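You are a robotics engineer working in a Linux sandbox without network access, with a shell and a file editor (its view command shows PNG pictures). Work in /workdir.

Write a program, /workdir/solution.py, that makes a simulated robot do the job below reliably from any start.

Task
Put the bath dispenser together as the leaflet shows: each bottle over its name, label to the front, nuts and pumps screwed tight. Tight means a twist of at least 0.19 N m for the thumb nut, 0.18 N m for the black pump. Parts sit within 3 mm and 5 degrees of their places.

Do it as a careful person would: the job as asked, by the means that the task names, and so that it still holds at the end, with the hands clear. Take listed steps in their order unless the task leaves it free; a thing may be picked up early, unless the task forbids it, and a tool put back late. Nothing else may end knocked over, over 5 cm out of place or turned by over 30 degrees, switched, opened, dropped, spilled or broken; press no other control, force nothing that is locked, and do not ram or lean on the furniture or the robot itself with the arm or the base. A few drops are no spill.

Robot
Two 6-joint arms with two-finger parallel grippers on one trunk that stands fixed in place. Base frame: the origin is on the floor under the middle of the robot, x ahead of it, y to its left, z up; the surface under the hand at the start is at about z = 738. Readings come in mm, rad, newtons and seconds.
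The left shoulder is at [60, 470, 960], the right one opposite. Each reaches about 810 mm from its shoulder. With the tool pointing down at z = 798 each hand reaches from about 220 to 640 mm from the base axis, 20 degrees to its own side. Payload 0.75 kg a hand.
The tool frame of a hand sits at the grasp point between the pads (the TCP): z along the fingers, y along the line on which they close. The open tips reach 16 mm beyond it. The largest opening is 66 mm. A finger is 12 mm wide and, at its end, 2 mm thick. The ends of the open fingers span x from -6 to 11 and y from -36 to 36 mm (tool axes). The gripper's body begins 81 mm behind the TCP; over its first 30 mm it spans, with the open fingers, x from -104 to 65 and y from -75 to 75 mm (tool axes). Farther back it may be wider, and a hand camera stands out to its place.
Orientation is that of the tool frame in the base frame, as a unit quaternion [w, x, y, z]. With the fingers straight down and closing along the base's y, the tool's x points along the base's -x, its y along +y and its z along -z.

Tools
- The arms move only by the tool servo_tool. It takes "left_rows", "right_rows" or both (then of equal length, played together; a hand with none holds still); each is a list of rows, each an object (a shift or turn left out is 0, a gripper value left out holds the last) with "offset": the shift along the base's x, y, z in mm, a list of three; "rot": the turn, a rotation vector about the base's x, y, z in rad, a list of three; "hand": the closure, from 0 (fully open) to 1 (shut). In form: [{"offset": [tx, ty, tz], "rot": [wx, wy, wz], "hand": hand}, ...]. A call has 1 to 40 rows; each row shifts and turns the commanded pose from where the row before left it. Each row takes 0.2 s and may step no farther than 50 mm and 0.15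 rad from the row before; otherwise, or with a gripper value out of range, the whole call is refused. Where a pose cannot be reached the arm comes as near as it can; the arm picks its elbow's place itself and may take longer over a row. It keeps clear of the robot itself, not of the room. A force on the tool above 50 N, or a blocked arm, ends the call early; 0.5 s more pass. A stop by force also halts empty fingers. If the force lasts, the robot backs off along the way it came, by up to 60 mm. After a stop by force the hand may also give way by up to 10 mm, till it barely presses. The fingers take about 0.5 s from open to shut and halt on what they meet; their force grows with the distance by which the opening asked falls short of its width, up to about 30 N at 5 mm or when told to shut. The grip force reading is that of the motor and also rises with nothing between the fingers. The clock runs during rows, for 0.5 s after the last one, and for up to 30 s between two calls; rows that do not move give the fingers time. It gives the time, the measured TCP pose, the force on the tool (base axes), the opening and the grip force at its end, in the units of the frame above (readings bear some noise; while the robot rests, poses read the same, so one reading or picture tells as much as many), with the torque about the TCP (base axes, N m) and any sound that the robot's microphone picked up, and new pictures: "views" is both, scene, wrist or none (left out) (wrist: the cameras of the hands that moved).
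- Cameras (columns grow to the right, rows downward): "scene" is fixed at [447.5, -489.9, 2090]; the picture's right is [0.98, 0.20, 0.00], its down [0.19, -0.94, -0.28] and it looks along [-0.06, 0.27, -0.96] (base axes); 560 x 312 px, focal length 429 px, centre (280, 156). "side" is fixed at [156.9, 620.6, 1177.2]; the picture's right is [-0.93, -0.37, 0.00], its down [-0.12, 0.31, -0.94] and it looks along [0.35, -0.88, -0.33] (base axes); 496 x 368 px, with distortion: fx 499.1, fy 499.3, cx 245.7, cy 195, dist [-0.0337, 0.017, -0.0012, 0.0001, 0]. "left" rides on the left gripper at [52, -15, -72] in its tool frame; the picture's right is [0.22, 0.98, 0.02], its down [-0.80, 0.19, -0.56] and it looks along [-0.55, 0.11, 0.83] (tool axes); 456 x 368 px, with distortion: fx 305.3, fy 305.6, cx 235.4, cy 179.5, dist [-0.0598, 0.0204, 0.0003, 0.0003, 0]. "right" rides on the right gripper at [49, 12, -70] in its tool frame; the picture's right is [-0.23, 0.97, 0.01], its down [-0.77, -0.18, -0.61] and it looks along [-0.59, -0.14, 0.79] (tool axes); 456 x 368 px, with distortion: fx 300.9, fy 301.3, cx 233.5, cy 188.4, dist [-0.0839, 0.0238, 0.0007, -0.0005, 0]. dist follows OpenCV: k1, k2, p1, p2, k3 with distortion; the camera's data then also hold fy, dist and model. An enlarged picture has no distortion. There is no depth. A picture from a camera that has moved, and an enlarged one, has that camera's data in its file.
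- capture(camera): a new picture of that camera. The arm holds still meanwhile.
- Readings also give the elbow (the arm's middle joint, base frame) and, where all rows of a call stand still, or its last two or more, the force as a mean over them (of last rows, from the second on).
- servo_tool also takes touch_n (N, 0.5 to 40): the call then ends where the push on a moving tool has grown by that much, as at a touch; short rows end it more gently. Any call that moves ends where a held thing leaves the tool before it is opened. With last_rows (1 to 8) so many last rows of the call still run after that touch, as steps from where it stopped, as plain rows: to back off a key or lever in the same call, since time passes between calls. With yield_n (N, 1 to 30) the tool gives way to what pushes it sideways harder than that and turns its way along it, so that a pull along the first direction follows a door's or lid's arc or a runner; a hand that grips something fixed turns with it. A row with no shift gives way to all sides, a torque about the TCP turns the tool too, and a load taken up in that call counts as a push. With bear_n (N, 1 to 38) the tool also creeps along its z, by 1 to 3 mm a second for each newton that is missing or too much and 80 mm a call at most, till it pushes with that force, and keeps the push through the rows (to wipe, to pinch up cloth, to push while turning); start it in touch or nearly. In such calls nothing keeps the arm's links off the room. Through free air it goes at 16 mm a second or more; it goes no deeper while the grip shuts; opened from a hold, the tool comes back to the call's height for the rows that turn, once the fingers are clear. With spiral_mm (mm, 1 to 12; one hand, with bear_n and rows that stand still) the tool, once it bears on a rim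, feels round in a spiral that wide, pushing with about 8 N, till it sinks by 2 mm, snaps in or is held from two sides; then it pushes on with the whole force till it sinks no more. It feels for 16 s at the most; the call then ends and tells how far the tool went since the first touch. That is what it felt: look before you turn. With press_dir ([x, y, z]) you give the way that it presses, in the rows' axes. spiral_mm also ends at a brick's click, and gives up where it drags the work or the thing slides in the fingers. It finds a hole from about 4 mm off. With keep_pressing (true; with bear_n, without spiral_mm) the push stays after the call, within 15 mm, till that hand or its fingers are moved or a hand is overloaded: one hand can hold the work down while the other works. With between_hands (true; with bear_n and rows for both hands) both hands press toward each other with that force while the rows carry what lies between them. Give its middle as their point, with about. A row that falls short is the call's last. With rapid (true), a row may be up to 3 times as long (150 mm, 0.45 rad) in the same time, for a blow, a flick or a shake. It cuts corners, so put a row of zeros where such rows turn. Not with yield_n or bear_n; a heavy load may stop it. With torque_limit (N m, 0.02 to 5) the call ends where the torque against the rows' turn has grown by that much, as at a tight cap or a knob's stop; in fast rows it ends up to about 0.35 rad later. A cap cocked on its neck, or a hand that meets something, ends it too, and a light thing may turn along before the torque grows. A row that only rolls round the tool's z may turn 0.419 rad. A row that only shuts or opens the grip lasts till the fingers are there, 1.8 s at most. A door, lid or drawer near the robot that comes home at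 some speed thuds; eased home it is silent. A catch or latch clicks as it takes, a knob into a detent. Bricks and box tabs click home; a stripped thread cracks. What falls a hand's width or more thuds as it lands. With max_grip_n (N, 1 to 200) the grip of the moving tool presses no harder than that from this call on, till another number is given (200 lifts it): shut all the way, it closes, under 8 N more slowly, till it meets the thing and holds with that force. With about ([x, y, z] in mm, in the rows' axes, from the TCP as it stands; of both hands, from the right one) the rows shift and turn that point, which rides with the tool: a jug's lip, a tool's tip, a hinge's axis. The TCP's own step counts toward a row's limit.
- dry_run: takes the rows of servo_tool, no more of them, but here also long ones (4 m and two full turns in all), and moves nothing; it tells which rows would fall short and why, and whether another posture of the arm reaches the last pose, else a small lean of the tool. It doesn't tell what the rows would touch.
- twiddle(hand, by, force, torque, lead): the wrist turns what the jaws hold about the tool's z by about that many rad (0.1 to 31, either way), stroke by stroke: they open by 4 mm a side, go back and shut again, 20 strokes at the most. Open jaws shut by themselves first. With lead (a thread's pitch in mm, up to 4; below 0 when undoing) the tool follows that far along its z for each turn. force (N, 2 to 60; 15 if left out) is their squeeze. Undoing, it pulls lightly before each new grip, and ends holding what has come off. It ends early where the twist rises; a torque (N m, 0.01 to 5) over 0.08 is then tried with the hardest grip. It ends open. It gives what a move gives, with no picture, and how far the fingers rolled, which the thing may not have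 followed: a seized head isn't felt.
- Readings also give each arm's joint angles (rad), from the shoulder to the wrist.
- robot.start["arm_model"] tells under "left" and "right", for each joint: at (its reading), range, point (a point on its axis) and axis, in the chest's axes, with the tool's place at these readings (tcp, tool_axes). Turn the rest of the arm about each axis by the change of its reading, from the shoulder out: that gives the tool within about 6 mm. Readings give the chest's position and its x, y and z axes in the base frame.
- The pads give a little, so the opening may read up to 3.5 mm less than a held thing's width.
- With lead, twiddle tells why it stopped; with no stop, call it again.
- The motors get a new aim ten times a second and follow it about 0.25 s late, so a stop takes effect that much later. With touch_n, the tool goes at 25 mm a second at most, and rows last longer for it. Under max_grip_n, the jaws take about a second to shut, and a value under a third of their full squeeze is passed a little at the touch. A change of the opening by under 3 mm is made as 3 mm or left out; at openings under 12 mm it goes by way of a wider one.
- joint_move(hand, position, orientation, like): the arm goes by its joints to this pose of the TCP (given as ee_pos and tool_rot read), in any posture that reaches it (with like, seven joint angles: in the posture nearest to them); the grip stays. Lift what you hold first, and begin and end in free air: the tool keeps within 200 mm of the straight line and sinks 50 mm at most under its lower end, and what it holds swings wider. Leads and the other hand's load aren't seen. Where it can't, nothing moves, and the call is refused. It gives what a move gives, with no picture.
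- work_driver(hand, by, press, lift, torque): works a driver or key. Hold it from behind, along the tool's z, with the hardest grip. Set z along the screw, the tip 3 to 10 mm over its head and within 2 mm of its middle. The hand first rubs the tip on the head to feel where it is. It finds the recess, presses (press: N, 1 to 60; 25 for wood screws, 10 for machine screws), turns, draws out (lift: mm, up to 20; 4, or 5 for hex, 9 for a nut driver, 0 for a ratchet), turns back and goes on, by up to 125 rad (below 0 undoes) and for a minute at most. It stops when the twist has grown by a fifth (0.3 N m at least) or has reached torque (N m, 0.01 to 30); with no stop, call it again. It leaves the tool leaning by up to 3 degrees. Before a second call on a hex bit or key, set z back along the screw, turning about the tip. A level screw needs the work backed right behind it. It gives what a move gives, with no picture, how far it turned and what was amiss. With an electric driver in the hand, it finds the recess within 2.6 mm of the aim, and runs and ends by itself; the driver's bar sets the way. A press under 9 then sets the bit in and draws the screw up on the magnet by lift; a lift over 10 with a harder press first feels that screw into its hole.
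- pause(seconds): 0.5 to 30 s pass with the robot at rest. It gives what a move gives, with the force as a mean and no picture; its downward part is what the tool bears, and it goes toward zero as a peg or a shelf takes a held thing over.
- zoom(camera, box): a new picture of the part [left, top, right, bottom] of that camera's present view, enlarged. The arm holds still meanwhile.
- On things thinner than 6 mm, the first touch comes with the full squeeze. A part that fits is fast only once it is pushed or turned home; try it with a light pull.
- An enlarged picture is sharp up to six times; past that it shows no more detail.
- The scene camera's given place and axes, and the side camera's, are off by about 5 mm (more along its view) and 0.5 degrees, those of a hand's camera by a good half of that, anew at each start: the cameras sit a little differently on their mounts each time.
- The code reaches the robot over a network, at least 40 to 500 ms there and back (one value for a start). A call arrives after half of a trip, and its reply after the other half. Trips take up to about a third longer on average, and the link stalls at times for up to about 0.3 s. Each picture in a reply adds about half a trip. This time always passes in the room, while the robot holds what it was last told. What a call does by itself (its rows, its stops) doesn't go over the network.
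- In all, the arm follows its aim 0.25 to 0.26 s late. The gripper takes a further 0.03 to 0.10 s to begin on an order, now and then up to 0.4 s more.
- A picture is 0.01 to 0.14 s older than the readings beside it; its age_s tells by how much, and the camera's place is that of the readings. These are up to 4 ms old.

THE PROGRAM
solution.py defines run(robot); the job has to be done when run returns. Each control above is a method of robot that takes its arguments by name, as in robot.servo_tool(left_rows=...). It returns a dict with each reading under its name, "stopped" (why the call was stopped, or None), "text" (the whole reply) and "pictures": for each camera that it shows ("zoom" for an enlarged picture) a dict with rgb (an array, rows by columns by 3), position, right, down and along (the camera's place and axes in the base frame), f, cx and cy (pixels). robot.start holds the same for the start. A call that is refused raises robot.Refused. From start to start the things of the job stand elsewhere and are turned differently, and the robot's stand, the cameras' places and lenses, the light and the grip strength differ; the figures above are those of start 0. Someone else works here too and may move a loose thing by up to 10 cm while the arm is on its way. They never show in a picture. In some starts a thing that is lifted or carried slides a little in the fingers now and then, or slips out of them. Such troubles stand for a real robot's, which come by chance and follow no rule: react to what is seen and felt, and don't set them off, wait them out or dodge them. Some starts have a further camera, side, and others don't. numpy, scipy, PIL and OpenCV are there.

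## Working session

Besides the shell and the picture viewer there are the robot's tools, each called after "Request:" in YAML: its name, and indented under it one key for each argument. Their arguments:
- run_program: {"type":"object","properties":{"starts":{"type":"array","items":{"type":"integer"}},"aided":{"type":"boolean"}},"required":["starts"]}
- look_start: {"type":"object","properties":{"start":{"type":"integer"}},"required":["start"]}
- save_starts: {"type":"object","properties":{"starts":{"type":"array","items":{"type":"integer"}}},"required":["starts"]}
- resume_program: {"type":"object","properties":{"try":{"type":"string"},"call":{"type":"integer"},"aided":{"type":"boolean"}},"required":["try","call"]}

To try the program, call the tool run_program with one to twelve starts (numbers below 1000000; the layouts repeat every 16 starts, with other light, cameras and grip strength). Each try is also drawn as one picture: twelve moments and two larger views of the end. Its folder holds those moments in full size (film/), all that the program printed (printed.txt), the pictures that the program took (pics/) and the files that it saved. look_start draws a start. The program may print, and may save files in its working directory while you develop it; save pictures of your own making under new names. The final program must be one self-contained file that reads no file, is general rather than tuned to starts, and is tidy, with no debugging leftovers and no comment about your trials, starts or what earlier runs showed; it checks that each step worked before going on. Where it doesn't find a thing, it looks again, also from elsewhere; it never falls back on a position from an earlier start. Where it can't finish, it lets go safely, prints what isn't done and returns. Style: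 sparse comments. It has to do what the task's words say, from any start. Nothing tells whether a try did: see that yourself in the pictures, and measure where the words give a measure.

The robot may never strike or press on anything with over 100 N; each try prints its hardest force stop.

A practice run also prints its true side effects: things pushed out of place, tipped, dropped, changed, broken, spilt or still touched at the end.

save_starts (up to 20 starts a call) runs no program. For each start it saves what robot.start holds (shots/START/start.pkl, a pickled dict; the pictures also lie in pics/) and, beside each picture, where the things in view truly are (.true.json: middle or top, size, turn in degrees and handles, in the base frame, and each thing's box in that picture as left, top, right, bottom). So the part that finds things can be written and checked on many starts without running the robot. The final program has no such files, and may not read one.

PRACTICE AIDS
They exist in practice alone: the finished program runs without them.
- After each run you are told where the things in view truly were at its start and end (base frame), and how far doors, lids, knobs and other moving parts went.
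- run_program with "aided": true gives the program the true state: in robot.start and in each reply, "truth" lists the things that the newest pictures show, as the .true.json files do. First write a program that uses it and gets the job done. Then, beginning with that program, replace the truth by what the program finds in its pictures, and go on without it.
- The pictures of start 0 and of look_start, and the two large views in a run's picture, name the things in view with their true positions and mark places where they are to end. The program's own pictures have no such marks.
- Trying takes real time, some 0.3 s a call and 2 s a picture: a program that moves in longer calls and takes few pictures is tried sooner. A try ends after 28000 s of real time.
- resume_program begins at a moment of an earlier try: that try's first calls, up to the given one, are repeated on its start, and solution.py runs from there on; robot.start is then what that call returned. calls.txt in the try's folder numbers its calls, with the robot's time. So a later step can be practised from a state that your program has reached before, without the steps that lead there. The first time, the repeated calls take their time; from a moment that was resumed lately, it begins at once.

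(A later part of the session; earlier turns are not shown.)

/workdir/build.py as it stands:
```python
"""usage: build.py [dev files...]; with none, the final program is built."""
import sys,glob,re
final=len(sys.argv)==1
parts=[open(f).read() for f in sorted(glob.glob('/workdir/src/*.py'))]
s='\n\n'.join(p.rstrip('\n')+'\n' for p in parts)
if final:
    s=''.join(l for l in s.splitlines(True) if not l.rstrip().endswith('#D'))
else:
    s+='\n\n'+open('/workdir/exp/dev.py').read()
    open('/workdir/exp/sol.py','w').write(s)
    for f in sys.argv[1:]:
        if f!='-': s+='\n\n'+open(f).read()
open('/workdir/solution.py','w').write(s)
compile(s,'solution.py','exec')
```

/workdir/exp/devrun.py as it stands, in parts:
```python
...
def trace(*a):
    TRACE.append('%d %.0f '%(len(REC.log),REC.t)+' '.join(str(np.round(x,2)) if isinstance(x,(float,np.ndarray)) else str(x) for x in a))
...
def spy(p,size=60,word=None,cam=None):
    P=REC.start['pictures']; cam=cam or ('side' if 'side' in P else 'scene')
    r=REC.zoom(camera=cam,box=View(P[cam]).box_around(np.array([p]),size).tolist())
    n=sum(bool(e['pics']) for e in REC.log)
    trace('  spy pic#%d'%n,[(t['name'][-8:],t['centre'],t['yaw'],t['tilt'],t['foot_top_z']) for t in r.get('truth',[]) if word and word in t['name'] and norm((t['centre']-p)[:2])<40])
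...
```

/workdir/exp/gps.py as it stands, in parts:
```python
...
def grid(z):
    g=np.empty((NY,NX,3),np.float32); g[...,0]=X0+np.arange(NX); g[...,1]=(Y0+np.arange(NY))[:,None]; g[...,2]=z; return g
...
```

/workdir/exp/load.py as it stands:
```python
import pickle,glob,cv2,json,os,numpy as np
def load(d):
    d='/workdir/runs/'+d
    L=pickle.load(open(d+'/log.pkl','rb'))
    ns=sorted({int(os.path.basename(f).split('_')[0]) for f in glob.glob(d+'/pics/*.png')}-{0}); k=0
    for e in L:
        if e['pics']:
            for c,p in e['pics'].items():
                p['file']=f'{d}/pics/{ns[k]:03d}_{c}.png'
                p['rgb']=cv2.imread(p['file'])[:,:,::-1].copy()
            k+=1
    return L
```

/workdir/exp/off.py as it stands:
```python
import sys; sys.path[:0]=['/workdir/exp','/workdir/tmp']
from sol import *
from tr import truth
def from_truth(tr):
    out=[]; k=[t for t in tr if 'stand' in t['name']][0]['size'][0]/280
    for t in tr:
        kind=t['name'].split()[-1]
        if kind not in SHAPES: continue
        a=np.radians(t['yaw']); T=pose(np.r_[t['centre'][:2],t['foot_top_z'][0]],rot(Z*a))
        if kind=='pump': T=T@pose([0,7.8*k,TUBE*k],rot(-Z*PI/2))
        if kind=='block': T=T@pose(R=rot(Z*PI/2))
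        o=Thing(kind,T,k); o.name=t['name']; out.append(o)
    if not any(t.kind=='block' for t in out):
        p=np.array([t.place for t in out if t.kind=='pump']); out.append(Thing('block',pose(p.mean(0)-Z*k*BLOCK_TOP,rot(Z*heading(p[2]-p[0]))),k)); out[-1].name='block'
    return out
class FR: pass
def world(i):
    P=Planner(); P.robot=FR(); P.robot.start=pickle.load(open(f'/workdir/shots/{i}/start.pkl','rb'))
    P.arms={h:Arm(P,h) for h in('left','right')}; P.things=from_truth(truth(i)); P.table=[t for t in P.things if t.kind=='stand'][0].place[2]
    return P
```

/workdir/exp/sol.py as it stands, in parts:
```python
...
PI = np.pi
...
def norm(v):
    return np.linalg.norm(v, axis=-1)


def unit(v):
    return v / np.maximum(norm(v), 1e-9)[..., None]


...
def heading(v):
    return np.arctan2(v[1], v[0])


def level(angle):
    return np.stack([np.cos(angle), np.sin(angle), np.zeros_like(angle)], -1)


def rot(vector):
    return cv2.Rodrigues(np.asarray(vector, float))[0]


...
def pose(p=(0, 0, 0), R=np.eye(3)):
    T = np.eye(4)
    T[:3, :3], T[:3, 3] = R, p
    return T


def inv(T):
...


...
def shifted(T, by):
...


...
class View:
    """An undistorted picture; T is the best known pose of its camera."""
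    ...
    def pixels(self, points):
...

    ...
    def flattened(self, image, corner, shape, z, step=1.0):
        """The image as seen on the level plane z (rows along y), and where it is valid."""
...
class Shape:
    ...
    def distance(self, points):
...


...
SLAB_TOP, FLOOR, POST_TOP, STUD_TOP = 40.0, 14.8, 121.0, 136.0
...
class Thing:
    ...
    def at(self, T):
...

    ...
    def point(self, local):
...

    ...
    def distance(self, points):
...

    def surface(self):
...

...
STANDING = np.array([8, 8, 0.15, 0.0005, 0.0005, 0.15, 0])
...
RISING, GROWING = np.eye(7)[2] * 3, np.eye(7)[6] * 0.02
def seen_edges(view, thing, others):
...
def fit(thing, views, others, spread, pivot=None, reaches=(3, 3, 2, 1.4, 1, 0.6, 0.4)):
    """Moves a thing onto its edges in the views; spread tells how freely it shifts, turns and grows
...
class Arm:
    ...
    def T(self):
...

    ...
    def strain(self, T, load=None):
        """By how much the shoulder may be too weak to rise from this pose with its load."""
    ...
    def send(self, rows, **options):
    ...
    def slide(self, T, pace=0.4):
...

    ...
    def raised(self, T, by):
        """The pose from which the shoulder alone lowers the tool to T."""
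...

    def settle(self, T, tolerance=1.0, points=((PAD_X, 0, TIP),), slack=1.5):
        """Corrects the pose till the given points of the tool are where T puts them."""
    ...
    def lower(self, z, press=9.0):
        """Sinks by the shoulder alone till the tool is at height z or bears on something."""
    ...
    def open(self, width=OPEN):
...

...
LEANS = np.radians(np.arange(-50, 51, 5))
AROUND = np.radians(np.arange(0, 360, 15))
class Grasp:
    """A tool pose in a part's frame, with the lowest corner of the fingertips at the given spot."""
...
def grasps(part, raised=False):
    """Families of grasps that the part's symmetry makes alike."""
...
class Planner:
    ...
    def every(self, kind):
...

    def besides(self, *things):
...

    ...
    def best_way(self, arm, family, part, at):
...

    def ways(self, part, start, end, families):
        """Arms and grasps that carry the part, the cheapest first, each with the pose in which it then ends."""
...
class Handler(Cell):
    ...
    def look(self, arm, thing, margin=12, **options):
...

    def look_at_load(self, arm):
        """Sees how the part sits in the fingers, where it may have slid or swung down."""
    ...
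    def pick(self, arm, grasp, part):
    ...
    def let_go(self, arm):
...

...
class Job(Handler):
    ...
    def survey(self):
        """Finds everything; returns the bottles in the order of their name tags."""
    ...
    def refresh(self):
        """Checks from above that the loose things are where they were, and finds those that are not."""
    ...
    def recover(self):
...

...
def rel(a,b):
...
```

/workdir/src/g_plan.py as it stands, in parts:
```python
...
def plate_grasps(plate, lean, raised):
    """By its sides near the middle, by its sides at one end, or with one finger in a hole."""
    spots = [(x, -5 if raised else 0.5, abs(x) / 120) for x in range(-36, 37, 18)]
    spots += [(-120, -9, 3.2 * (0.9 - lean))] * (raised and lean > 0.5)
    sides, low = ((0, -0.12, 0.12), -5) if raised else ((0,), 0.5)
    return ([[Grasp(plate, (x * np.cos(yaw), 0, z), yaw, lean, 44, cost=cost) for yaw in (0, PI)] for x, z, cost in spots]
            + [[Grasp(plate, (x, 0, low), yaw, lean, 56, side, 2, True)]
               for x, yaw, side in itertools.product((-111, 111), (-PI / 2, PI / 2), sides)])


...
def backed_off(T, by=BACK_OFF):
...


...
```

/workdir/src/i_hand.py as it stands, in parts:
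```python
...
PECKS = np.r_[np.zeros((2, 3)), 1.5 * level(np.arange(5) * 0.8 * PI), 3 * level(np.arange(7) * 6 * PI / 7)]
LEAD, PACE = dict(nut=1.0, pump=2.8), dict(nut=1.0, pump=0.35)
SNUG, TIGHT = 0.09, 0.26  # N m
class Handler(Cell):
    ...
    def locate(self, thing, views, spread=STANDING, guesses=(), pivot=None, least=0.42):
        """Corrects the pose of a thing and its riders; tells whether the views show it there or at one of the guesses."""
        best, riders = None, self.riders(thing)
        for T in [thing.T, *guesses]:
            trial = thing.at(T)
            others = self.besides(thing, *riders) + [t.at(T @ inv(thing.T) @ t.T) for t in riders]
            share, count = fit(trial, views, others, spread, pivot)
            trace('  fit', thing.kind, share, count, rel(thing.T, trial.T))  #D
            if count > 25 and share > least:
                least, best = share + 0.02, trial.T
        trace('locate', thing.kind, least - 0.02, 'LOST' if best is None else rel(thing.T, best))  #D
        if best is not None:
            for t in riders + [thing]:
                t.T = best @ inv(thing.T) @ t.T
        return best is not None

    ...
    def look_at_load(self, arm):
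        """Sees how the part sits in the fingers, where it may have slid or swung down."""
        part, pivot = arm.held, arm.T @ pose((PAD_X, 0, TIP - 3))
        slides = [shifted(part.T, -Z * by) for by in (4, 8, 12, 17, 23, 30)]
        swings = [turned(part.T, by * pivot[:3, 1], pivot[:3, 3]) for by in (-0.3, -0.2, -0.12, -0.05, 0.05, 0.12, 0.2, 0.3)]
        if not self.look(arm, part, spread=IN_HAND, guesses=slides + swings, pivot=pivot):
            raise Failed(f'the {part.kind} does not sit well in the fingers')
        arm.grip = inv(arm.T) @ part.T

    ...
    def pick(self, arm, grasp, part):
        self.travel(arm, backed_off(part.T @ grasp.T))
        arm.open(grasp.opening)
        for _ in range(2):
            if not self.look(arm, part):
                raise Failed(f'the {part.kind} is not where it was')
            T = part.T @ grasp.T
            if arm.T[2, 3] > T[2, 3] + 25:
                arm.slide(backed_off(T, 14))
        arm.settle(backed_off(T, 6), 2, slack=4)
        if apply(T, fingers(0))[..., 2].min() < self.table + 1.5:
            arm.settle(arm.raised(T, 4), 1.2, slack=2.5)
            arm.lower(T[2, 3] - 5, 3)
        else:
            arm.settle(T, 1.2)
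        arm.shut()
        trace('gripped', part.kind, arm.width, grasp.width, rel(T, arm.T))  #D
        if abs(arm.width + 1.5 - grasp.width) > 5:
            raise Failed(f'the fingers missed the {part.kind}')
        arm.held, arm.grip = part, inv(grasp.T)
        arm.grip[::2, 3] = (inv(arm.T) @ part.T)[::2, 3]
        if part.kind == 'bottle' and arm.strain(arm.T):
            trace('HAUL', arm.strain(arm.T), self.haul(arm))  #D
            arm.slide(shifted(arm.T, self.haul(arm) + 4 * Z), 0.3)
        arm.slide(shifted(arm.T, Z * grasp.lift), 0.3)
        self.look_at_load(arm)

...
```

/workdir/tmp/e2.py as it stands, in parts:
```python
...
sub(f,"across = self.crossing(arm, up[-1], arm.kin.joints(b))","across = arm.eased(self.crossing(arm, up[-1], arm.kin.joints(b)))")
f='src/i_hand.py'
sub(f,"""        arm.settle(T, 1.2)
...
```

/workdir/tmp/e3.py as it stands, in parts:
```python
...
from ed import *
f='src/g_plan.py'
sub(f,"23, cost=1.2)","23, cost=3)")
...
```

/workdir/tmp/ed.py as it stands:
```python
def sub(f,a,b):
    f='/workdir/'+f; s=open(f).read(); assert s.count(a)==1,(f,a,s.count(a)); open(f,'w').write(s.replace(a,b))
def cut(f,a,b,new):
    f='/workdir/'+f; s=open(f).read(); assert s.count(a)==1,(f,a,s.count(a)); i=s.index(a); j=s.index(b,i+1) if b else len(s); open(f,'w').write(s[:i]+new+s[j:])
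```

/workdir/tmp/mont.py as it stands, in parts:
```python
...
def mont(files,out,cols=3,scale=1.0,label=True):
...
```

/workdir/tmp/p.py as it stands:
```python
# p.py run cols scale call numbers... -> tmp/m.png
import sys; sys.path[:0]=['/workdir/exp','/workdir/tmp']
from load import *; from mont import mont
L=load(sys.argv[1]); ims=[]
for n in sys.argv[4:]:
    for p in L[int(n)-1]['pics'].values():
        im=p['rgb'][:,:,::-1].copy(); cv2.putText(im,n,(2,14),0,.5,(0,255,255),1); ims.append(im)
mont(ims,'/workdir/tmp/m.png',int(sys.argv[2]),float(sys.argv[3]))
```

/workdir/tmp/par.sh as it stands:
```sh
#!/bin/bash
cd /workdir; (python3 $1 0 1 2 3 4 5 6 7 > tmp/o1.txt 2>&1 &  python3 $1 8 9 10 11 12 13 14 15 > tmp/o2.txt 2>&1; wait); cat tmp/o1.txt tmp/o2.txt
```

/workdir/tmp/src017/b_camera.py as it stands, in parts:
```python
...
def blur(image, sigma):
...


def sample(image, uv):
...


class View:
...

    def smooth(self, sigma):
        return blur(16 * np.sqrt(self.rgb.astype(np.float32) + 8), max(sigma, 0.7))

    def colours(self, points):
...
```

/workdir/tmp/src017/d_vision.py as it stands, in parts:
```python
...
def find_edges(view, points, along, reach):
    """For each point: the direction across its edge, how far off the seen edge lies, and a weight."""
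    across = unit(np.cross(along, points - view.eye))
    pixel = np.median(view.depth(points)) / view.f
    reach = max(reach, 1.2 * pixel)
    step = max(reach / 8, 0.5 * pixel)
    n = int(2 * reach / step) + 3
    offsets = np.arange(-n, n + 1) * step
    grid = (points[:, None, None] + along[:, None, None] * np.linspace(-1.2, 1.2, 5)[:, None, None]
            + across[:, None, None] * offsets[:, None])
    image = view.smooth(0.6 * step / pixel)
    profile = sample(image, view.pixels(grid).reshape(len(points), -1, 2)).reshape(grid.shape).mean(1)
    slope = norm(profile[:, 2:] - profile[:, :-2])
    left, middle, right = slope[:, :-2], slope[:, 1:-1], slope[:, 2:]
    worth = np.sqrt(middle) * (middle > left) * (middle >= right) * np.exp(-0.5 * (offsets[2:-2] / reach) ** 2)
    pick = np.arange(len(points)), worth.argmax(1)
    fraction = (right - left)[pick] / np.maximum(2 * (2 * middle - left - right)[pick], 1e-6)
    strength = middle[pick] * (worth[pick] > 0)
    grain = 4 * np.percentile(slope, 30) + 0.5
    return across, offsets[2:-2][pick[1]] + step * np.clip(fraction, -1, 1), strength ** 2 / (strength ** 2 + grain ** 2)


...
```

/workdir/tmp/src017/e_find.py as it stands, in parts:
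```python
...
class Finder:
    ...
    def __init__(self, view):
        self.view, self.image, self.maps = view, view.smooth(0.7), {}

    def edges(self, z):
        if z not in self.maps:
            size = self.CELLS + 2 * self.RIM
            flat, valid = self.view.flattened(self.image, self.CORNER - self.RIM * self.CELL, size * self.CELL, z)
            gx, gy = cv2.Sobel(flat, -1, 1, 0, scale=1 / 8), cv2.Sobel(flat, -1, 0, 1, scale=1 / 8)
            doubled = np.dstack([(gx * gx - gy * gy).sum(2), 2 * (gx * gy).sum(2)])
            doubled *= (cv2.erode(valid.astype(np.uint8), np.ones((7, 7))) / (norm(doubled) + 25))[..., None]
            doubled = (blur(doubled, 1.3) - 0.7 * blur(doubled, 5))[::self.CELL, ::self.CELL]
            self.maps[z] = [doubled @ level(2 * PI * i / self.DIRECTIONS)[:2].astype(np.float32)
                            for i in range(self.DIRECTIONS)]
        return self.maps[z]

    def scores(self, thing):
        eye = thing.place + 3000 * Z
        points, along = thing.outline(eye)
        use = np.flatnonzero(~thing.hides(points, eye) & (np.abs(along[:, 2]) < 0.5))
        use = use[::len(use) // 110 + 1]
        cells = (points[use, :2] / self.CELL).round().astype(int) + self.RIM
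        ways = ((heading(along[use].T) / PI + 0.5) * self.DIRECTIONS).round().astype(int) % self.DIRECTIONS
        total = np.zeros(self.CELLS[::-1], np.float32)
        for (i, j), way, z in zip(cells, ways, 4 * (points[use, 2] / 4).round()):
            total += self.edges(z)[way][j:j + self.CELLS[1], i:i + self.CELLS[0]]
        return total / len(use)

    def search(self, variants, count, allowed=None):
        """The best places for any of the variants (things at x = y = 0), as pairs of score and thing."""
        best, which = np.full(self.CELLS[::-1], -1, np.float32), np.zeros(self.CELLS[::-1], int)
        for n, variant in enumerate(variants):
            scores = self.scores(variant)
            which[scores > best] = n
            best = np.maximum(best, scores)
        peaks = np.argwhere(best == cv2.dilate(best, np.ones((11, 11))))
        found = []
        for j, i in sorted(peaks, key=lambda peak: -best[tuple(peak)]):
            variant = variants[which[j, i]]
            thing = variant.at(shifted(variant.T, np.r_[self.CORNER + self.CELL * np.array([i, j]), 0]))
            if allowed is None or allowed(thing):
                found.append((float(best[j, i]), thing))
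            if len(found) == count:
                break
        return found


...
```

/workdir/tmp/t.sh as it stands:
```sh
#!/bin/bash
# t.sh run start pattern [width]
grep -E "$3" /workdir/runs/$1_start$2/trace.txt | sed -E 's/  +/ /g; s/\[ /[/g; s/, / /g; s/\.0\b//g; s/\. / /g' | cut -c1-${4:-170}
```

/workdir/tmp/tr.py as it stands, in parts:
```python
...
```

```bash
cd /workdir && for s in 7; do echo == $s; tmp/t.sh 019 $s . | grep -A175 -m1 'LEG plate' | grep -v ' fit ' | cut -c1-120 | head -52; done; for s in 3 9 13; do tmp/t.sh 019 $s . | grep -A175 -m1 'LEG plate' | grep -E 'plate|TROUB|!!' | grep -v ' fit ' | cut -c1-120 | head -14; done;  python3 tmp/p.py 019_start2 3 0.9 284 287 294
```

```text
== 7
326 560 LEG plate left lean 40 w 54.7 [108.42 0 0.95] [654.06 80.34 751.28] [335 -15 741.28] margin 8
330 580 locate plate 0.53 [-0 -1.3 0.2 -0 -0 -0.9]
333 584 locate plate 0.5 [-0.1 -0.6 0.2 0 -0 -0.5]
333 584 settle 7.7 -2.3
334 587 settle 0.6 -1.2
334 587 settle 1.7 -7.2
335 588 settle 2.6 -1.3
336 590 settle 0.7 -2.1
337 591 settle 0.7 -0.5
338 593 gripped plate 55.6 54.7 [-1.3 0.2 0 0.1 -0.1 -0.1]
341 595 locate plate 0.47 [0.1 -4.2 -0.3 -26.7 -0.7 1.6]
344 604 locate plate 0.83 [-0.3 -1.4 -3.1 -7.6 -0.2 0.7]
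344 604 settle 6.1 -21.9
345 608 settle 1.4 -2.6
346 610 lower 21.9 owed 1.2 [-3.8 4.8 2.2]
347 612 lower 14.9 owed 2.2 [-0.3 0.2 3.8]
348 613 lower 12.5 owed 7.8 [-5 6.3 12.9]
348 613 SEATED plate [-1.6 -0.4 0.5 0 -0 0.2]
353 618 locate plate 0.75 [-0.5 -0.7 -0.1 0 0 0.8]
353 618 LEG plate right lean 25 w 42.98 [-17.58 0 5.53] [335.55 -17.29 741.21] [527.31 -21.87 859.05] margin 8
358 635 locate plate 0.73 [0 0.3 -0.2 0 0 -0.1]
361 638 locate plate 0.78 [0 0.1 -0.1 0 -0 -0 ]
361 638 settle 3.1 -6.7
362 641 settle 1.2 -1.5
362 641 settle 1.9 -3.5
363 643 settle 0.7 0.8
364 644 lower 5 owed 4.8 [-5.1 -9 11 ]
365 646 gripped plate 42.7 42.98 [-2.9 2.6 1.5 0.1 0 0.2]
368 649 locate plate 0.86 [2.4 -0.3 0.2 0.1 -0.2 -0.7]
371 656 locate plate 0.7 [-0.1 -0.2 -0.5 0.2 0.1 0.1]
373 656 locate stand 0.55 [-0.2 0.2 -0 -0 0 -0 ]
373 656 settle 3.1 -0.3
374 661 settle 1.2 -1.9
375 663 settle 1.8 -0.8
376 664 settle 1 4.8
377 666 settle 1.2 -5
378 667 settle 1 3.8
379 668 settle 0.8 -4.2
380 670 settle 2.5 3
381 671 settle 1.3 -0.1
382 673 lower 2.4 owed 0.4 [-15.4 -11.7 -0.8]
383 674 lower 0.6 owed 2.5 [-6.5 -3.8 2.3]
384 676 lower -7 owed 0 [-10.7 -7.2 -0.9]
384 676 PECK plate 27.1 [0 0.] True [-1.3 0.2 -11.3 0.7 0.9 -0.1]
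386 676 locate plate 0.66 [0.3 0.3 1.6 0.2 -4.8 0 ]
388 676 locate stand 0.58 [0.1 -0.2 0 -0 0 0 ]
388 676 settle 2.6 4
389 682 settle 0.5 0.8
390 684 lower 3.4 owed 2.2 [-10.4 -7.1 -0.1]
391 685 lower -2.5 owed 1.2 [-18 -13.9 -3 ]
391 685 PECK plate 15 [0 0.] True [-0.6 0.1 -6.6 0.2 0.3 -0.1]
393 688 lower 10.8 owed 0 [-17.5 -13.6 0.5]
284 468 LEG plate right lean 30 w 42.59 [-34.85 0 0.51] [601.36 -60.47 760.72] [480.26 -66.06 867.49] margin 8
288 480 locate plate 0.6 [0 -0 0.1 -0 0 -0.1]
291 482 locate plate 0.55 [0 0 0.1 -0 -0 -0 ]
294 487 gripped plate 42.1 42.59 [-0.8 -0.2 -0 0.2 -0.5 -0.2]
297 489 locate plate 0.69 [0.8 -0.1 1.7 0.2 0.4 0.1]
300 495 locate plate 0.74 [0.6 0.3 -0 0.1 -0 0.2]
311 508 PECK plate 27.1 [0 0.] False [1.9 -2.6 -0.5 0.1 -0.3 -0.5]
314 509 locate plate 0.72 [-0.2 -0.1 -0.1 0.1 0.3 0.1]
322 518 PECK plate 27.1 [0 0.] True [0.8 -0.2 -5.6 0.3 -0.1 -0.2]
324 518 locate plate 0.66 [0.2 0.3 1.8 -0.3 -3.5 0 ]
330 525 PECK plate 15 [0 0.] True [-0 -0 -4.6 0.1 0.4 -0.1]
333 529 SEATED plate [0.4 -0.1 -0.9 0.5 -0 -0.1]
338 533 locate plate 0.72 [0 0.4 -0 0 0 -0 ]
346 558 LEG plate right lean 25 w 46.76 [-38.25 0 -0.27] [632.35 -187.17 756.75] [499.93 -130.76 874.31] margin 8
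350 574 locate plate 0.71 [0.2 0 0.2 -0 -0 0 ]
353 577 locate plate 0.72 [-0 0.1 0.4 -0 -0 0 ]
360 588 gripped plate 46.4 46.76 [1.6 0.3 0.6 -0.2 0.2 0.1]
363 590 locate plate 0.78 [-0.3 0.2 1.1 -0 -0.3 -0.2]
366 596 locate plate 0.75 [0.6 0.4 -0.7 0.1 -0.1 0.1]
371 603 PECK plate 27.1 [0 0.] True [-0.3 0.3 -5.1 0.5 -0 0 ]
373 603 locate plate 0.73 [-0.5 -0.2 0.2 0.2 0.2 -0.2]
380 613 PECK plate 15 [0 0.] True [-0.6 0.5 -8.3 0.6 0.3 -0 ]
382 616 SEATED plate [-0.5 1.3 -0.5 1.4 0.4 -0.1]
387 621 locate plate 0.77 [-0.8 1.4 0 0 0 -0.1]
315 466 LEG plate right lean 15 w 44.87 [0 0 4.83] [585.74 -122.17 754.3 ] [459.87 -53.88 868.63] margin 8
319 478 locate plate 0.67 [0.1 -0.2 0.1 -0 -0 0.1]
322 480 locate plate 0.71 [0.7 -0.1 0.4 -0 -0 0.1]
326 485 gripped plate 44.2 44.87 [-0.4 -0.1 -0.5 -0.1 -0.3 0.1]
329 487 locate plate 0.77 [-0.2 0.2 1 0.1 0.1 0 ]
332 493 locate plate 0.85 [-0.4 -0.2 -0.2 0.1 0.1 -0 ]
342 504 PECK plate 27.1 [0 0.] False [1.9 -0.8 -2.3 0.3 0.1 -0 ]
345 505 locate plate 0.86 [0 -0.1 0.4 -0 1.5 0 ]
359 521 PECK plate 27.1 [0 0.] True [-1.3 1.3 -7.2 0.3 0.4 -0 ]
361 521 locate plate 0.86 [-0.1 0.2 -1.4 0.2 0.2 -0 ]
368 529 PECK plate 15 [0 0.] True [-1.4 0.3 -4.4 0.1 0.3 -0 ]
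371 532 SEATED plate [-0.2 0.9 -2.7 0.5 0 0.2]
376 536 locate plate 0.79 [0.1 -1.5 -0.1 0 0 0.2]
```

View /workdir/tmp/m.png

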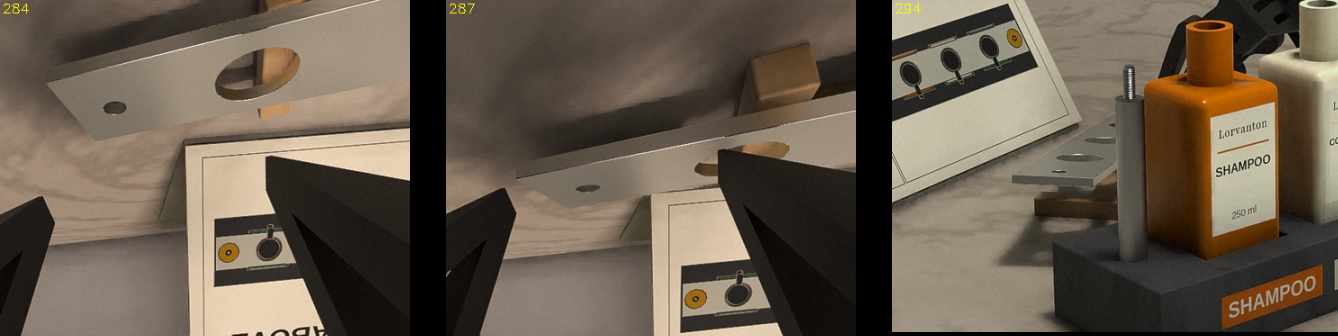

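```bash
cd /workdir && cat > tmp/rf.py <<'E'
import sys; sys.path[:0]=['/workdir/exp','/workdir/tmp']
from off import *; from load import load; from mont import mont
class Run:
    def __init__(s,d):
        s.L=load(d); s.F,s.V=pickle.load(open(f'/workdir/runs/{d}/fits.pkl','rb'))
    def view(s,n):
        v=View(list(s.L[n-1]['pics'].values())[0]); v.T=s.V[n]['T']; v.name=s.V[n]['name']; v.valid=np.unpackbits(s.V[n]['valid'])[:v.valid.size].reshape(v.valid.shape); return v
    def fits(s,n): return [f for f in s.F if f['n']==n]
    def get(s,f): return Thing(f['kind'],f['T'],f['k']),[s.view(n) for n in f['views']],[Thing(k,T,f['k']) for k,T in f['others']]
def draw(v,things,others=[],cols=((0,255,0),(0,0,255),(255,0,0)),up=1):
    im=cv2.resize(v.rgb[:,:,::-1].copy(),None,fx=up,fy=up)
    for t,c in zip(things,cols):
        p,_=seen_edges(v,t,others)
        for u in (v.pixels(p)+.5)*up-.5: cv2.circle(im,tuple(u.round().astype(int)),1,c,-1)
    return im
E
cat > tmp/x.py <<'E'
from rf import *
for d,ns in ('019_start2',(285,288,311,314)),('019_start7',(330,333)),('019_start6',None):
    R=Run(d); ims=[]
    for f in [f for f in R.F if f['kind']=='plate' and len(f['views'])==2][:4]:
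        t,vs,o=R.get(f); a=t.at(t.T); fit(a,vs[1:],o,STANDING); b=a.at(t.T); rb=fit(b,vs[:1],o,STANDING); c=a.at(t.T); rc=fit(c,vs,o,STANDING+RISING); e=a.at(c.T); re=fit(e,vs[:1],o,STANDING+RISING)
        print(d,f['n'],'both',rel(a.T,t.T)[[0,1,2,5]],'hand',rel(a.T,b.T)[[0,1,2,5]],'tri',rel(a.T,c.T)[[0,1,2,5]],'hand3',rel(a.T,e.T)[[0,1,2,5]],rb[1],rc[1])
        ims.append(draw(vs[0],[t,a],o))
    if d[-1]=='6': mont(ims,'/workdir/tmp/m.png',4,.8)
E
python3 build.py - && cd tmp && python3 x.py; cd ..; tmp/t.sh 019 6 . | grep -A75 -m1 'LEG plate' | grep -v ' fit ' | cut -c1-120 | head -14
```

```text
019_start2 285 both [-0.  -0.1  0.   0.1] hand [-0.2 -0.4 -0.   0.1] tri [-0.  -0.   0.2  0. ] hand3 [-0.2 -0.7 -0.2  0.1] 182 660
019_start2 288 both [-0. -0.  0.  0.] hand [-0.4 -0.1 -0.   0.1] tri [-0.  -0.   0.1  0. ] hand3 [-0.4 -0.5 -0.2  0.1] 148 615
019_start2 311 both [-0. -0.  0.  0.] hand [-0.3 -0.2 -0.1  0. ] tri [-0. -0.  0.  0.] hand3 [-0.4 -0.8 -0.5  0. ] 192 669
019_start2 314 both [-0. -0.  0.  0.] hand [-0.5 -0.1 -0.   0.1] tri [-0. -0.  0.  0.] hand3 [-0.6 -0.4 -0.2  0.1] 151 614
019_start7 330 both [-0.  -1.4 -0.  -0.8] hand [ 0.7 -3.4  0.1  0.3] tri [ 0.1  0.4  2.3 -0.2] hand3 [-0.4 -0.2  2.  -0.1] 202 496
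019_start7 333 both [-0.1 -2.1 -0.  -1.4] hand [ 2.  -4.3  0.  -0.2] tri [ 0.3  0.5  2.2 -0.1] hand3 [-0.2 -0.8  1.8 -0.2] 154 458
019_start7 341 both [-0.4 -0.1  0.  -1.4] hand [-1.2  0.   0.  -2.1] tri [0.6 0.5 1.4 0. ] hand3 [ 3.1  2.6  0.9 -2.1] 112 401
019_start7 341 both [ 0.6  1.6  0.2 -1.7] hand [-0.7  0.1  0.  -0.6] tri [-0.2 -0.4 -0.1 -0.4] hand3 [-1.4 -1.  -0.9 -0.6] 138 430
019_start6 306 both [-0.1 -0.7  0.   0.5] hand [-0.1 -1.5 -0.   0.1] tri [-0.   0.1  0.8  0.2] hand3 [-0.1 -1.6 -0.1  0.1] 217 518
019_start6 309 both [ 0.  -0.1  0.   0.1] hand [ 0.3 -1.5 -0.1 -0.1] tri [0.  0.1 0.4 0. ] hand3 [ 0.4 -2.8 -0.6 -0.2] 183 496
019_start6 332 both [ 0.  -0.4  0.   0.3] hand [ 0.1 -1.1 -0.1  0.1] tri [-0.1  0.1  0.5  0.1] hand3 [ 0.2 -1.9 -0.6 -0. ] 234 537
019_start6 335 both [ 0.  -0.1 -0.   0. ] hand [ 0.2 -1.1 -0.1 -0.1] tri [0.  0.  0.2 0. ] hand3 [ 0.1 -3.3 -0.8 -0.3] 167 474
302 464 LEG plate right lean 45 w 53.1 [-105.25 0 1.27] [647.95 -53.49 754.76] [335 15 743.72] margin 8
306 482 locate plate 0.7 [-0.1 -0.7 0.2 0 0 0.5]
309 485 locate plate 0.72 [2.1 -3.2 0.3 0 0 0.5]
309 485 settle 8.6 -7.2
310 488 settle 1.4 -1.6
310 488 settle 3.1 -7.6
311 489 settle 3.6 -7.3
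312 490 settle 4.3 -7.6
312 490 TROUBLE something is under the hand
313 490 spy pic#154 []
328 501 locate stand 0.68 [-0 -0 0 0 0 0.]
328 501 locate block 0.55 [-0 -0 0 -0 -0 0.]
328 501 locate plate 0.62 [-2.2 -4.8 0 -0 0 -1.2]
328 501 locate pump 0.5 [-0 -0 0 0 0 0.]
```

```bash
cd /workdir && cat > tmp/pl6.py <<'E'
import sys; sys.path[:0]=['/workdir/exp']
from off import *
for i in [i for i in map(int,sys.argv[1:]) if i in(2,4,5,6,7,10,11,13,15)]:
    P=world(i); p=P.every('plate')[0]; S=P.every('stand')[0]; k=p.scale
    for b,x in zip(P.every('bottle'),(72,0,-72)): b.T=pose(S.point((x,0,FLOOR)),S.T[:3,:3])
    mid=[f for f in grasps(p) if not f[0].in_hole and f[0].lean>=0]
    res=[]
    for a,end in itertools.product(P.arms.values(),(-1,1)):
        for name,x,fams in ('hook',72,[[Grasp(p,(72*end,0,-2),yaw,lean,-16) for yaw in AROUND] for lean in LEANS[10:19]]),('end',122,[[Grasp(p,(122*end,0,-2),PI*(end>0),lean,44)] for lean in np.radians(np.arange(0,60,5))]):
            W=list(P.ways(p,p.T,p.T,fams)) if name=='end' else []
            if name=='hook':
                for f in fams:
                    for g in f: g.in_hole=True
                W=list(P.ways(p,p.T,p.T,fams))
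            W=[w for w in W if w.arm is a]
            if not W: continue
            h=p.point((x*end,0,0)); best=None
            for aside in np.radians(np.arange(-80,81,20)):
                d=level(heading(a.kin.shoulder-h)+aside); tail=p.point((-end*(80 if name=='hook' else 55),0,0)); L=norm(h-tail)
                for s in range(10,200,10):
                    u=unit(h+s*d-tail); tail=h+s*d-L*u; T=pose(h+s*d-u*x*k,rot(Z*heading(u*end)))
                    if min(t.distance(p.at(T).surface()).min() for t in P.besides(p))<10: break
                    if best and s>=best[0]: break
                    w=next(P.ways(p,T,T,mid),None)
                    if w:
                        if next(P.ways(p,p.T,T,[w.family for w in W]),None): best=(s,np.degrees(aside),w.arm.name[0],np.degrees(w.grasp.lean),w.arm.strain(T@w.grasp.T,p.at(T)),rel(p.T,T)[[0,1,5]])
                        break
            res.append('%s %s %d: '%(name,a.name[0],np.degrees(W[0].grasp.lean))+('%dmm dir%d -> %s%d S%.1f %s'%best if best else '-'))
    print(i,' | '.join(res),flush=True)
E
time tmp/par.sh tmp/pl6.py
```

```text
2 hook r 40: 70mm dir-20 -> r40 S0.2 [  2.9 -38.7 -25.8]
4 hook l 40: 40mm dir-59 -> l45 S0.3 [-37.1   9.3  -5. ] | end l 25: 40mm dir-59 -> l35 S0.4 [-37.8   5.4  -3.9]
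5 hook r 10: 10mm dir-80 -> r25 S0.0 [-8.1 -2.9 -2.5] | end r 5: 10mm dir-80 -> r29 S0.0 [-8.5 -1.4 -1.9]
6 hook r 35: -
7 hook l 35: 60mm dir0 -> l35 S0.0 [23.2 33.  19.9]
10 hook l 40: 40mm dir0 -> l35 S0.4 [-21.6 -19.6  11.3]
11 hook r 29: 10mm dir40 -> r45 S0.0 [10.  -0.1 -0. ] | end r 10: 10mm dir59 -> r45 S0.0 [9.6 1.  0.9]
13 hook r 0: 10mm dir59 -> r14 S0.1 [-8.6 -2.8  1.8] | hook r 40: -
15 hook l 25: 30mm dir-20 -> l45 S0.0 [23.7 11.   6.9]
real	0m5.448s
user	0m9.245s
sys	0m0.068s
```

```bash
cd /workdir
cat > tmp/e4.py <<'E'
import sys; sys.path[:0]=['tmp']
from ed import *
f='src/i_hand.py'
sub(f,"""            for t in riders + [thing]:
                t.T = best @ inv(thing.T) @ t.T
""","""            for rider in riders:
                rider.T = best @ inv(thing.T) @ rider.T
            thing.T = best
""")
sub(f,"""            if arm.T[2, 3] > T[2, 3] + 25:
                arm.slide(backed_off(T, 14))
        arm.settle(backed_off(T, 6), 2, slack=4)
""","""            if arm.T[2, 3] > T[2, 3] + 30:
                arm.slide(backed_off(T, 20))
        arm.settle(backed_off(T, 14 if grasp.in_hole else 8), 2, slack=4)
""")
sub(f,"for by in (-0.3, -0.2, -0.12, -0.05, 0.05, 0.12, 0.2, 0.3)]","for by in np.outer(SWINGS, (-1, 1)).flat]")
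sub(f,"LEAD, PACE =","SWINGS = 0.05, 0.12, 0.2, 0.3, 0.42, 0.56\nLEAD, PACE =")
f='src/g_plan.py'
sub(f,"Grasp(plate, (x, 0, low), yaw,","Grasp(plate, (x, 5 * np.sin(lean) * np.sin(yaw), low), yaw,")
f='src/e_find.py'
sub(f,"""[doubled @ level(2 * PI * i / self.DIRECTIONS)[:2].astype(np.float32)
""","""[(doubled @ (100 * level(2 * PI * i / self.DIRECTIONS)[:2])).round().astype(np.int8)
""")
sub(f,"total = np.zeros(self.CELLS[::-1], np.float32)","total = np.zeros(self.CELLS[::-1], np.int16)")
sub(f,"return total / len(use)","return total / np.float32(100 * len(use))")
f='src/b_camera.py'
sub(f,"""    def smooth(self, sigma):
        return blur(16 * np.sqrt(self.rgb.astype(np.float32) + 8), max(sigma, 0.7))
""","""    def smooth(self, sigma, window=np.s_[:]):
        return blur(16 * np.sqrt(self.rgb[window].astype(np.float32) + 8), max(sigma, 0.7))

    def smooth_at(self, uv, sigma):
        last = np.array(self.valid.shape[::-1]) - 1
        (u, v), (U, V) = np.clip([uv.min((0, 1)) - 3 * sigma - 3, uv.max((0, 1)) + 3 * sigma + 3], 0, last).astype(int)
        return sample(self.smooth(sigma, np.s_[v:V + 1, u:U + 1]), uv - (u, v))
""")
sub('src/d_vision.py',"""    image = view.smooth(0.6 * step / pixel)
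    profile = sample(image, view.pixels(grid).reshape(len(points), -1, 2)).reshape(grid.shape).mean(1)
""","""    profile = view.smooth_at(view.pixels(grid).reshape(len(points), -1, 2), 0.6 * step / pixel).reshape(grid.shape).mean(1)
""")
E
python3 tmp/e4.py && python3 build.py - && cat tmp/det.py | head -30; /usr/bin/time -v python3 tmp/det.py 3 2>&1 | grep -E 'Maximum res|Elapsed|^3|rror' 
```

```text
import sys; sys.path[:0]=['/workdir/exp']
from cal_all import *
from off import from_truth
for i in map(int,sys.argv[1:]):
    d=pickle.load(open(f'tmp/cal{i}.pkl','rb')); G=from_truth(truth(i)); t0=time.time(); TRACE.clear()
    try: T=find_all(d['ov'],d['V'],d['C'].table)
    except Failed as e: print(i,e); continue
    out=[]
    for t in T:
        g=min([g for g in G if g.kind==t.kind],key=lambda g:norm(g.place-t.place)); per=dict(stand=PI,block=PI,plate=PI,bottle=PI/2,nut=1e-6,pump=2*PI)[t.kind]
        dy=wrap(yaw_of(t.T)-yaw_of(g.T),per); out.append('%s %.0f/%.0f'%(t.kind[:2],norm((g.place-t.place)[:2]),np.degrees(dy))); t.name=g.name; t.T=pose(t.place,rot(Z*(yaw_of(g.T)+dy)))
    pickle.dump([(t.kind,t.T,t.scale,t.name) for t in T],open(f'tmp/things{i}.pkl','wb'))
    print(i,*out,'plate z %.1f'%(T[4].place[2]-d['C'].table),'%.0fs'%(time.time()-t0),flush=True)
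```

```bash
cd /workdir && cat > tmp/mem.py <<'E'
import resource,runpy,sys
sys.argv=sys.argv[1:]; runpy.run_path(sys.argv[0],run_name='__main__'); print('max MB',resource.getrusage(resource.RUSAGE_SELF).ru_maxrss//1024)
E
python3 tmp/mem.py tmp/det.py 3; python3 tmp/mem.py tmp/det.py; python3 - <<'E'
import sys; sys.path[:0]=['/workdir/exp']
from cal_all import *
d=pickle.load(open('tmp/cal3.pkl','rb')); print(d['ov'].rgb.shape, len(d['V']))
E
```

```text
3 st 2/-1 bo 6/0 bo 1/0 bo 5/-1 pl 5/-0 bl 6/-1 pu 6/-0 pu 6/-1 pu 5/-1 nu 3/-0 nu 2/-0 plate z 10.3 7s
max MB 308
max MB 78
(1185, 1112, 3) 24
```

```bash
cd /workdir && cat > tmp/e5.py <<'E'
import sys; sys.path[:0]=['tmp']
from ed import *
f='src/e_find.py'
sub(f,"self.view, self.image, self.maps = view, view.smooth(0.7), {}","self.view, self.channels, self.maps = view, cv2.split(view.smooth(0.7)), {}")
cut(f,"            size = self.CELLS + 2","            doubled *= ","""            size, doubled = self.CELLS + 2 * self.RIM, 0
            for channel in self.channels:
                flat, valid = self.view.flattened(channel, self.CORNER - self.RIM * self.CELL, size * self.CELL, z)
                gx, gy = cv2.Sobel(flat, -1, 1, 0, scale=1 / 8), cv2.Sobel(flat, -1, 0, 1, scale=1 / 8)
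                doubled += np.dstack([gx * gx - gy * gy, 2 * gx * gy])
""")
sub(f,"""        peaks = np.argwhere(""","""        self.maps.clear()
        peaks = np.argwhere(""")
E
python3 tmp/e5.py && python3 build.py - && python3 tmp/mem.py tmp/det.py 3 && cat > exp/e9.py <<'E'
def main(robot):
    J=Job(robot); J.survey(); p=J.every('plate')[0]; arm=J.arms['right']; home=p.T; J.margin=5
    end=min((-1,1),key=lambda e:norm(p.point((e*100,0,0))-arm.kin.shoulder))
    tests=[('h',l) for l in(15,25,30,35,40,30,35)]+[('s',x) for x in(36,80,100)]
    for kind,v in tests:
        try:
            l=np.radians(v)
            fam=[Grasp(p,(111*end,5*np.sin(l)*np.sin(y),-5),y,l,56,0,2,True) for y in(-PI/2,PI/2)] if kind=='h' else [Grasp(p,(v*end,0,-5),y,l,44) for y in(0,PI) for l in(0.1,.3,.5)]
            g=J.best_way(arm,fam,p,p.T)
            if not g: trace('RES',kind,v,'no way'); continue
            at=p.T; J.pick(arm,g,p); r1=rel(arm.T@inv(g.T),p.T)
            T=arm.T; arm.slide(shifted(T,60*Z),.7); arm.slide(T,.7); arm.send([{}]*15); J.look_at_load(arm)
            trace('RES',kind,v,'w',arm.width,r1,rel(arm.T@inv(g.T),p.T),arm.force[2],arm.torque)
            T=home@g.T; T=shifted(T,(home-T@arm.grip)[:3,3])
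            arm.settle(arm.raised(T,14),3,slack=5); arm.lower(T[2,3]-3,5); J.let_go(arm); p.T=home
            J.look(arm,p,guesses=[shifted(home,level(a)*6) for a in AROUND[::4]])
        except Failed as e:
            trace('RES',kind,v,e); spy(p.place,100); J.recover(); J.refresh()
E
python3 build.py exp/e9.py exp/devrun.py
```

```text
3 st 2/-1 bo 6/0 bo 1/0 bo 5/-1 pl 5/-0 bl 6/-1 pu 6/-0 pu 6/-1 pu 5/-1 nu 3/-0 nu 2/-0 plate z 10.3 8s
max MB 261
```

Request:
run_program:
  starts: [8,9,12,24,28]
  aided: true

```text
start 8: the program ran to its end; ended at 451 s after 296 calls; force stops 0; side effects: none; picture: runs/020_start8/film.png
truly, at the start (base frame, mm): shampoo bottle middle [501.0, 150.0, 814.0], turned -65.0 degrees; conditioner bottle middle [549.0, 39.0, 814.0], turned 107.0 degrees; body wash bottle middle [452.0, 66.0, 814.0], turned -106.0 degrees; locking plate middle [532.0, -263.0, 759.0], turned -119.0 degrees; thumb nut middle [342.0, -366.0, 753.0], turned -107.0 degrees; thumb nut middle [303.0, -322.0, 753.0], turned 103.0 degrees; black pump middle [280.0, -495.0, 830.0], turned 10.0 degrees; black pump middle [357.0, -482.0, 830.0], turned 10.0 degrees; black pump middle [433.0, -469.0, 830.0], turned 10.0 degrees; pump block middle [355.0, -474.0, 799.0], turned -80.0 degrees; slate dispenser stand middle [426.0, -181.0, 815.0], turned -135.0 degrees; plate rest middle [529.0, -265.0, 751.0], turned -115.0 degrees
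truly, at the end (base frame, mm): shampoo bottle middle [501.0, 150.0, 814.0], turned -65.0 degrees; conditioner bottle middle [549.0, 39.0, 814.0], turned 107.0 degrees; body wash bottle middle [452.0, 66.0, 814.0], turned -106.0 degrees; locking plate middle [532.0, -264.0, 759.0], turned -119.0 degrees; thumb nut middle [342.0, -366.0, 753.0], turned -107.0 degrees; thumb nut middle [303.0, -322.0, 753.0], turned 103.0 degrees; black pump middle [280.0, -495.0, 830.0], turned 10.0 degrees; black pump middle [357.0, -482.0, 830.0], turned 10.0 degrees; black pump middle [433.0, -469.0, 830.0], turned 10.0 degrees; plate rest middle [530.0, -265.0, 751.0], turned -115.0 degrees; pump block middle [355.0, -474.0, 799.0], turned -80.0 degrees; slate dispenser stand middle [426.0, -181.0, 815.0], turned -135.0 degrees; leaflet middle [770.0, -196.0, 874.0], turned -91.0 degrees
real 355

start 9: the program ran to its end; ended at 289 s after 203 calls; force stops 0; side effects: none; picture: runs/020_start9/film.png
truly, at the start (base frame, mm): shampoo bottle middle [529.0, 194.0, 816.0], turned -110.0 degrees; conditioner bottle middle [385.0, 102.0, 816.0], turned -97.0 degrees; body wash bottle middle [612.0, 126.0, 816.0], turned 160.0 degrees; locking plate middle [630.0, -190.0, 760.0], turned -110.0 degrees; thumb nut middle [332.0, -159.0, 754.0], turned -44.0 degrees; thumb nut middle [452.0, -325.0, 754.0], turned -113.0 degrees; black pump middle [429.0, -490.0, 833.0], turned 28.0 degrees; black pump middle [502.0, -458.0, 833.0], turned 24.0 degrees; black pump middle [575.0, -426.0, 833.0], turned 24.0 degrees; slate dispenser stand middle [498.0, -134.0, 818.0], turned -95.0 degrees; plate rest middle [630.0, -194.0, 751.0], turned -92.0 degrees
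truly, at the end (base frame, mm): shampoo bottle middle [529.0, 194.0, 816.0], turned -110.0 degrees; conditioner bottle middle [385.0, 102.0, 816.0], turned -97.0 degrees; body wash bottle middle [612.0, 126.0, 816.0], turned 160.0 degrees; locking plate middle [633.0, -191.0, 760.0], turned -111.0 degrees; thumb nut middle [332.0, -159.0, 754.0], turned -44.0 degrees; thumb nut middle [452.0, -325.0, 754.0], turned -113.0 degrees; black pump middle [429.0, -490.0, 833.0], turned 28.0 degrees; black pump middle [502.0, -458.0, 833.0], turned 24.0 degrees; black pump middle [575.0, -426.0, 833.0], turned 24.0 degrees; plate rest middle [630.0, -194.0, 751.0], turned -92.0 degrees; slate dispenser stand middle [498.0, -134.0, 818.0], turned -95.0 degrees; pump block middle [499.0, -450.0, 801.0], turned -66.0 degrees; leaflet middle [841.0, -170.0, 885.0], turned -79.0 degrees
real 235

start 12: the program ran to its end; ended at 398 s after 339 calls; force stops 0; side effects: none; picture: runs/020_start12/film.png
truly, at the start (base frame, mm): shampoo bottle middle [476.0, 268.0, 807.0], turned -128.0 degrees; conditioner bottle middle [445.0, 23.0, 807.0], turned 33.0 degrees; body wash bottle middle [565.0, -6.0, 807.0], turned -34.0 degrees; locking plate middle [602.0, -196.0, 760.0], turned 77.0 degrees; thumb nut middle [312.0, -196.0, 753.0], turned -88.0 degrees; thumb nut middle [436.0, -380.0, 753.0], turned -99.0 degrees; black pump middle [391.0, -486.0, 822.0], turned 17.0 degrees; black pump middle [458.0, -466.0, 822.0], turned 15.0 degrees; black pump middle [525.0, -445.0, 822.0], turned 17.0 degrees; pump block middle [456.0, -459.0, 794.0], turned -73.0 degrees; slate dispenser stand middle [441.0, -167.0, 809.0], turned -91.0 degrees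; plate rest middle [598.0, -195.0, 752.0], turned -100.0 degrees
truly, at the end (base frame, mm): shampoo bottle middle [476.0, 268.0, 807.0], turned -128.0 degrees; conditioner bottle middle [445.0, 23.0, 807.0], turned 33.0 degrees; body wash bottle middle [565.0, -6.0, 807.0], turned -34.0 degrees; locking plate middle [601.0, -196.0, 760.0], turned 77.0 degrees; thumb nut middle [312.0, -196.0, 753.0], turned -88.0 degrees; thumb nut middle [436.0, -380.0, 753.0], turned -99.0 degrees; black pump middle [391.0, -486.0, 822.0], turned 17.0 degrees; black pump middle [458.0, -466.0, 822.0], turned 15.0 degrees; black pump middle [525.0, -445.0, 822.0], turned 17.0 degrees; plate rest middle [601.0, -195.0, 752.0], turned -102.0 degrees; slate dispenser stand middle [441.0, -167.0, 809.0], turned -91.0 degrees; pump block middle [456.0, -459.0, 794.0], turned -73.0 degrees; leaflet middle [800.0, -69.0, 883.0], turned -88.0 degrees
real 342

start 24: the program ran to its end; ended at 354 s after 262 calls; force stops 0; side effects: none; picture: runs/020_start24/film.png
truly, at the start (base frame, mm): shampoo bottle middle [501.0, 150.0, 814.0], turned -65.0 degrees; conditioner bottle middle [549.0, 39.0, 814.0], turned 107.0 degrees; body wash bottle middle [452.0, 66.0, 814.0], turned -106.0 degrees; locking plate middle [532.0, -263.0, 759.0], turned -119.0 degrees; thumb nut middle [342.0, -366.0, 753.0], turned -107.0 degrees; thumb nut middle [303.0, -322.0, 753.0], turned 103.0 degrees; black pump middle [280.0, -495.0, 830.0], turned 10.0 degrees; black pump middle [357.0, -482.0, 830.0], turned 10.0 degrees; black pump middle [433.0, -469.0, 830.0], turned 10.0 degrees; pump block middle [355.0, -474.0, 799.0], turned -80.0 degrees; slate dispenser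 stand middle [426.0, -181.0, 815.0], turned -135.0 degrees; plate rest middle [529.0, -265.0, 751.0], turned -115.0 degrees
truly, at the end (base frame, mm): shampoo bottle middle [501.0, 150.0, 814.0], turned -65.0 degrees; conditioner bottle middle [549.0, 39.0, 814.0], turned 107.0 degrees; body wash bottle middle [452.0, 66.0, 814.0], turned -106.0 degrees; locking plate middle [528.0, -272.0, 759.0], turned -121.0 degrees; thumb nut middle [342.0, -366.0, 753.0], turned -107.0 degrees; thumb nut middle [303.0, -322.0, 753.0], turned 103.0 degrees; black pump middle [280.0, -495.0, 830.0], turned 10.0 degrees; black pump middle [357.0, -482.0, 830.0], turned 10.0 degrees; black pump middle [433.0, -469.0, 830.0], turned 10.0 degrees
real 281

start 28: the program ran to its end; ended at 107 s after 88 calls; force stops 0; side effects: none; picture: runs/020_start28/film.png
truly, at the start (base frame, mm): shampoo bottle middle [476.0, 268.0, 807.0], turned -128.0 degrees; conditioner bottle middle [445.0, 23.0, 807.0], turned 33.0 degrees; body wash bottle middle [565.0, -6.0, 807.0], turned -34.0 degrees; locking plate middle [602.0, -196.0, 760.0], turned 77.0 degrees; thumb nut middle [312.0, -196.0, 753.0], turned -88.0 degrees; thumb nut middle [436.0, -380.0, 753.0], turned -99.0 degrees; black pump middle [391.0, -486.0, 822.0], turned 17.0 degrees; black pump middle [458.0, -466.0, 822.0], turned 15.0 degrees; black pump middle [525.0, -445.0, 822.0], turned 17.0 degrees; slate dispenser stand middle [441.0, -167.0, 809.0], turned -91.0 degrees; pump block middle [456.0, -459.0, 794.0], turned -73.0 degrees; plate rest middle [598.0, -195.0, 752.0], turned -100.0 degrees
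truly, at the end (base frame, mm): shampoo bottle middle [476.0, 268.0, 807.0], turned -128.0 degrees; conditioner bottle middle [445.0, 23.0, 807.0], turned 33.0 degrees; body wash bottle middle [565.0, -6.0, 807.0], turned -34.0 degrees; locking plate middle [602.0, -196.0, 760.0], turned 77.0 degrees; thumb nut middle [312.0, -196.0, 753.0], turned -88.0 degrees; thumb nut middle [436.0, -380.0, 753.0], turned -99.0 degrees; black pump middle [391.0, -486.0, 822.0], turned 17.0 degrees; black pump middle [458.0, -466.0, 822.0], turned 15.0 degrees; black pump middle [525.0, -445.0, 822.0], turned 17.0 degrees
p.arange(0.88, 1.13, 0.03)], []), STANDING + GROWING)
    ~~~~^^^^^^^^^^^^^^^^^^^^^^^^^^^^^^^^^^^^^^^^^^^^^^^^^^^^^^^^^^^^^^^^^^^^^^^^^^^^^^^^^^^^^^^^^^^^^^^^^^^^
  File "solution.py", line 689, in take
    raise Failed(f'a {variants[0].kind} was not found')
<run_path>.Failed: a stand was not found

real 77
```

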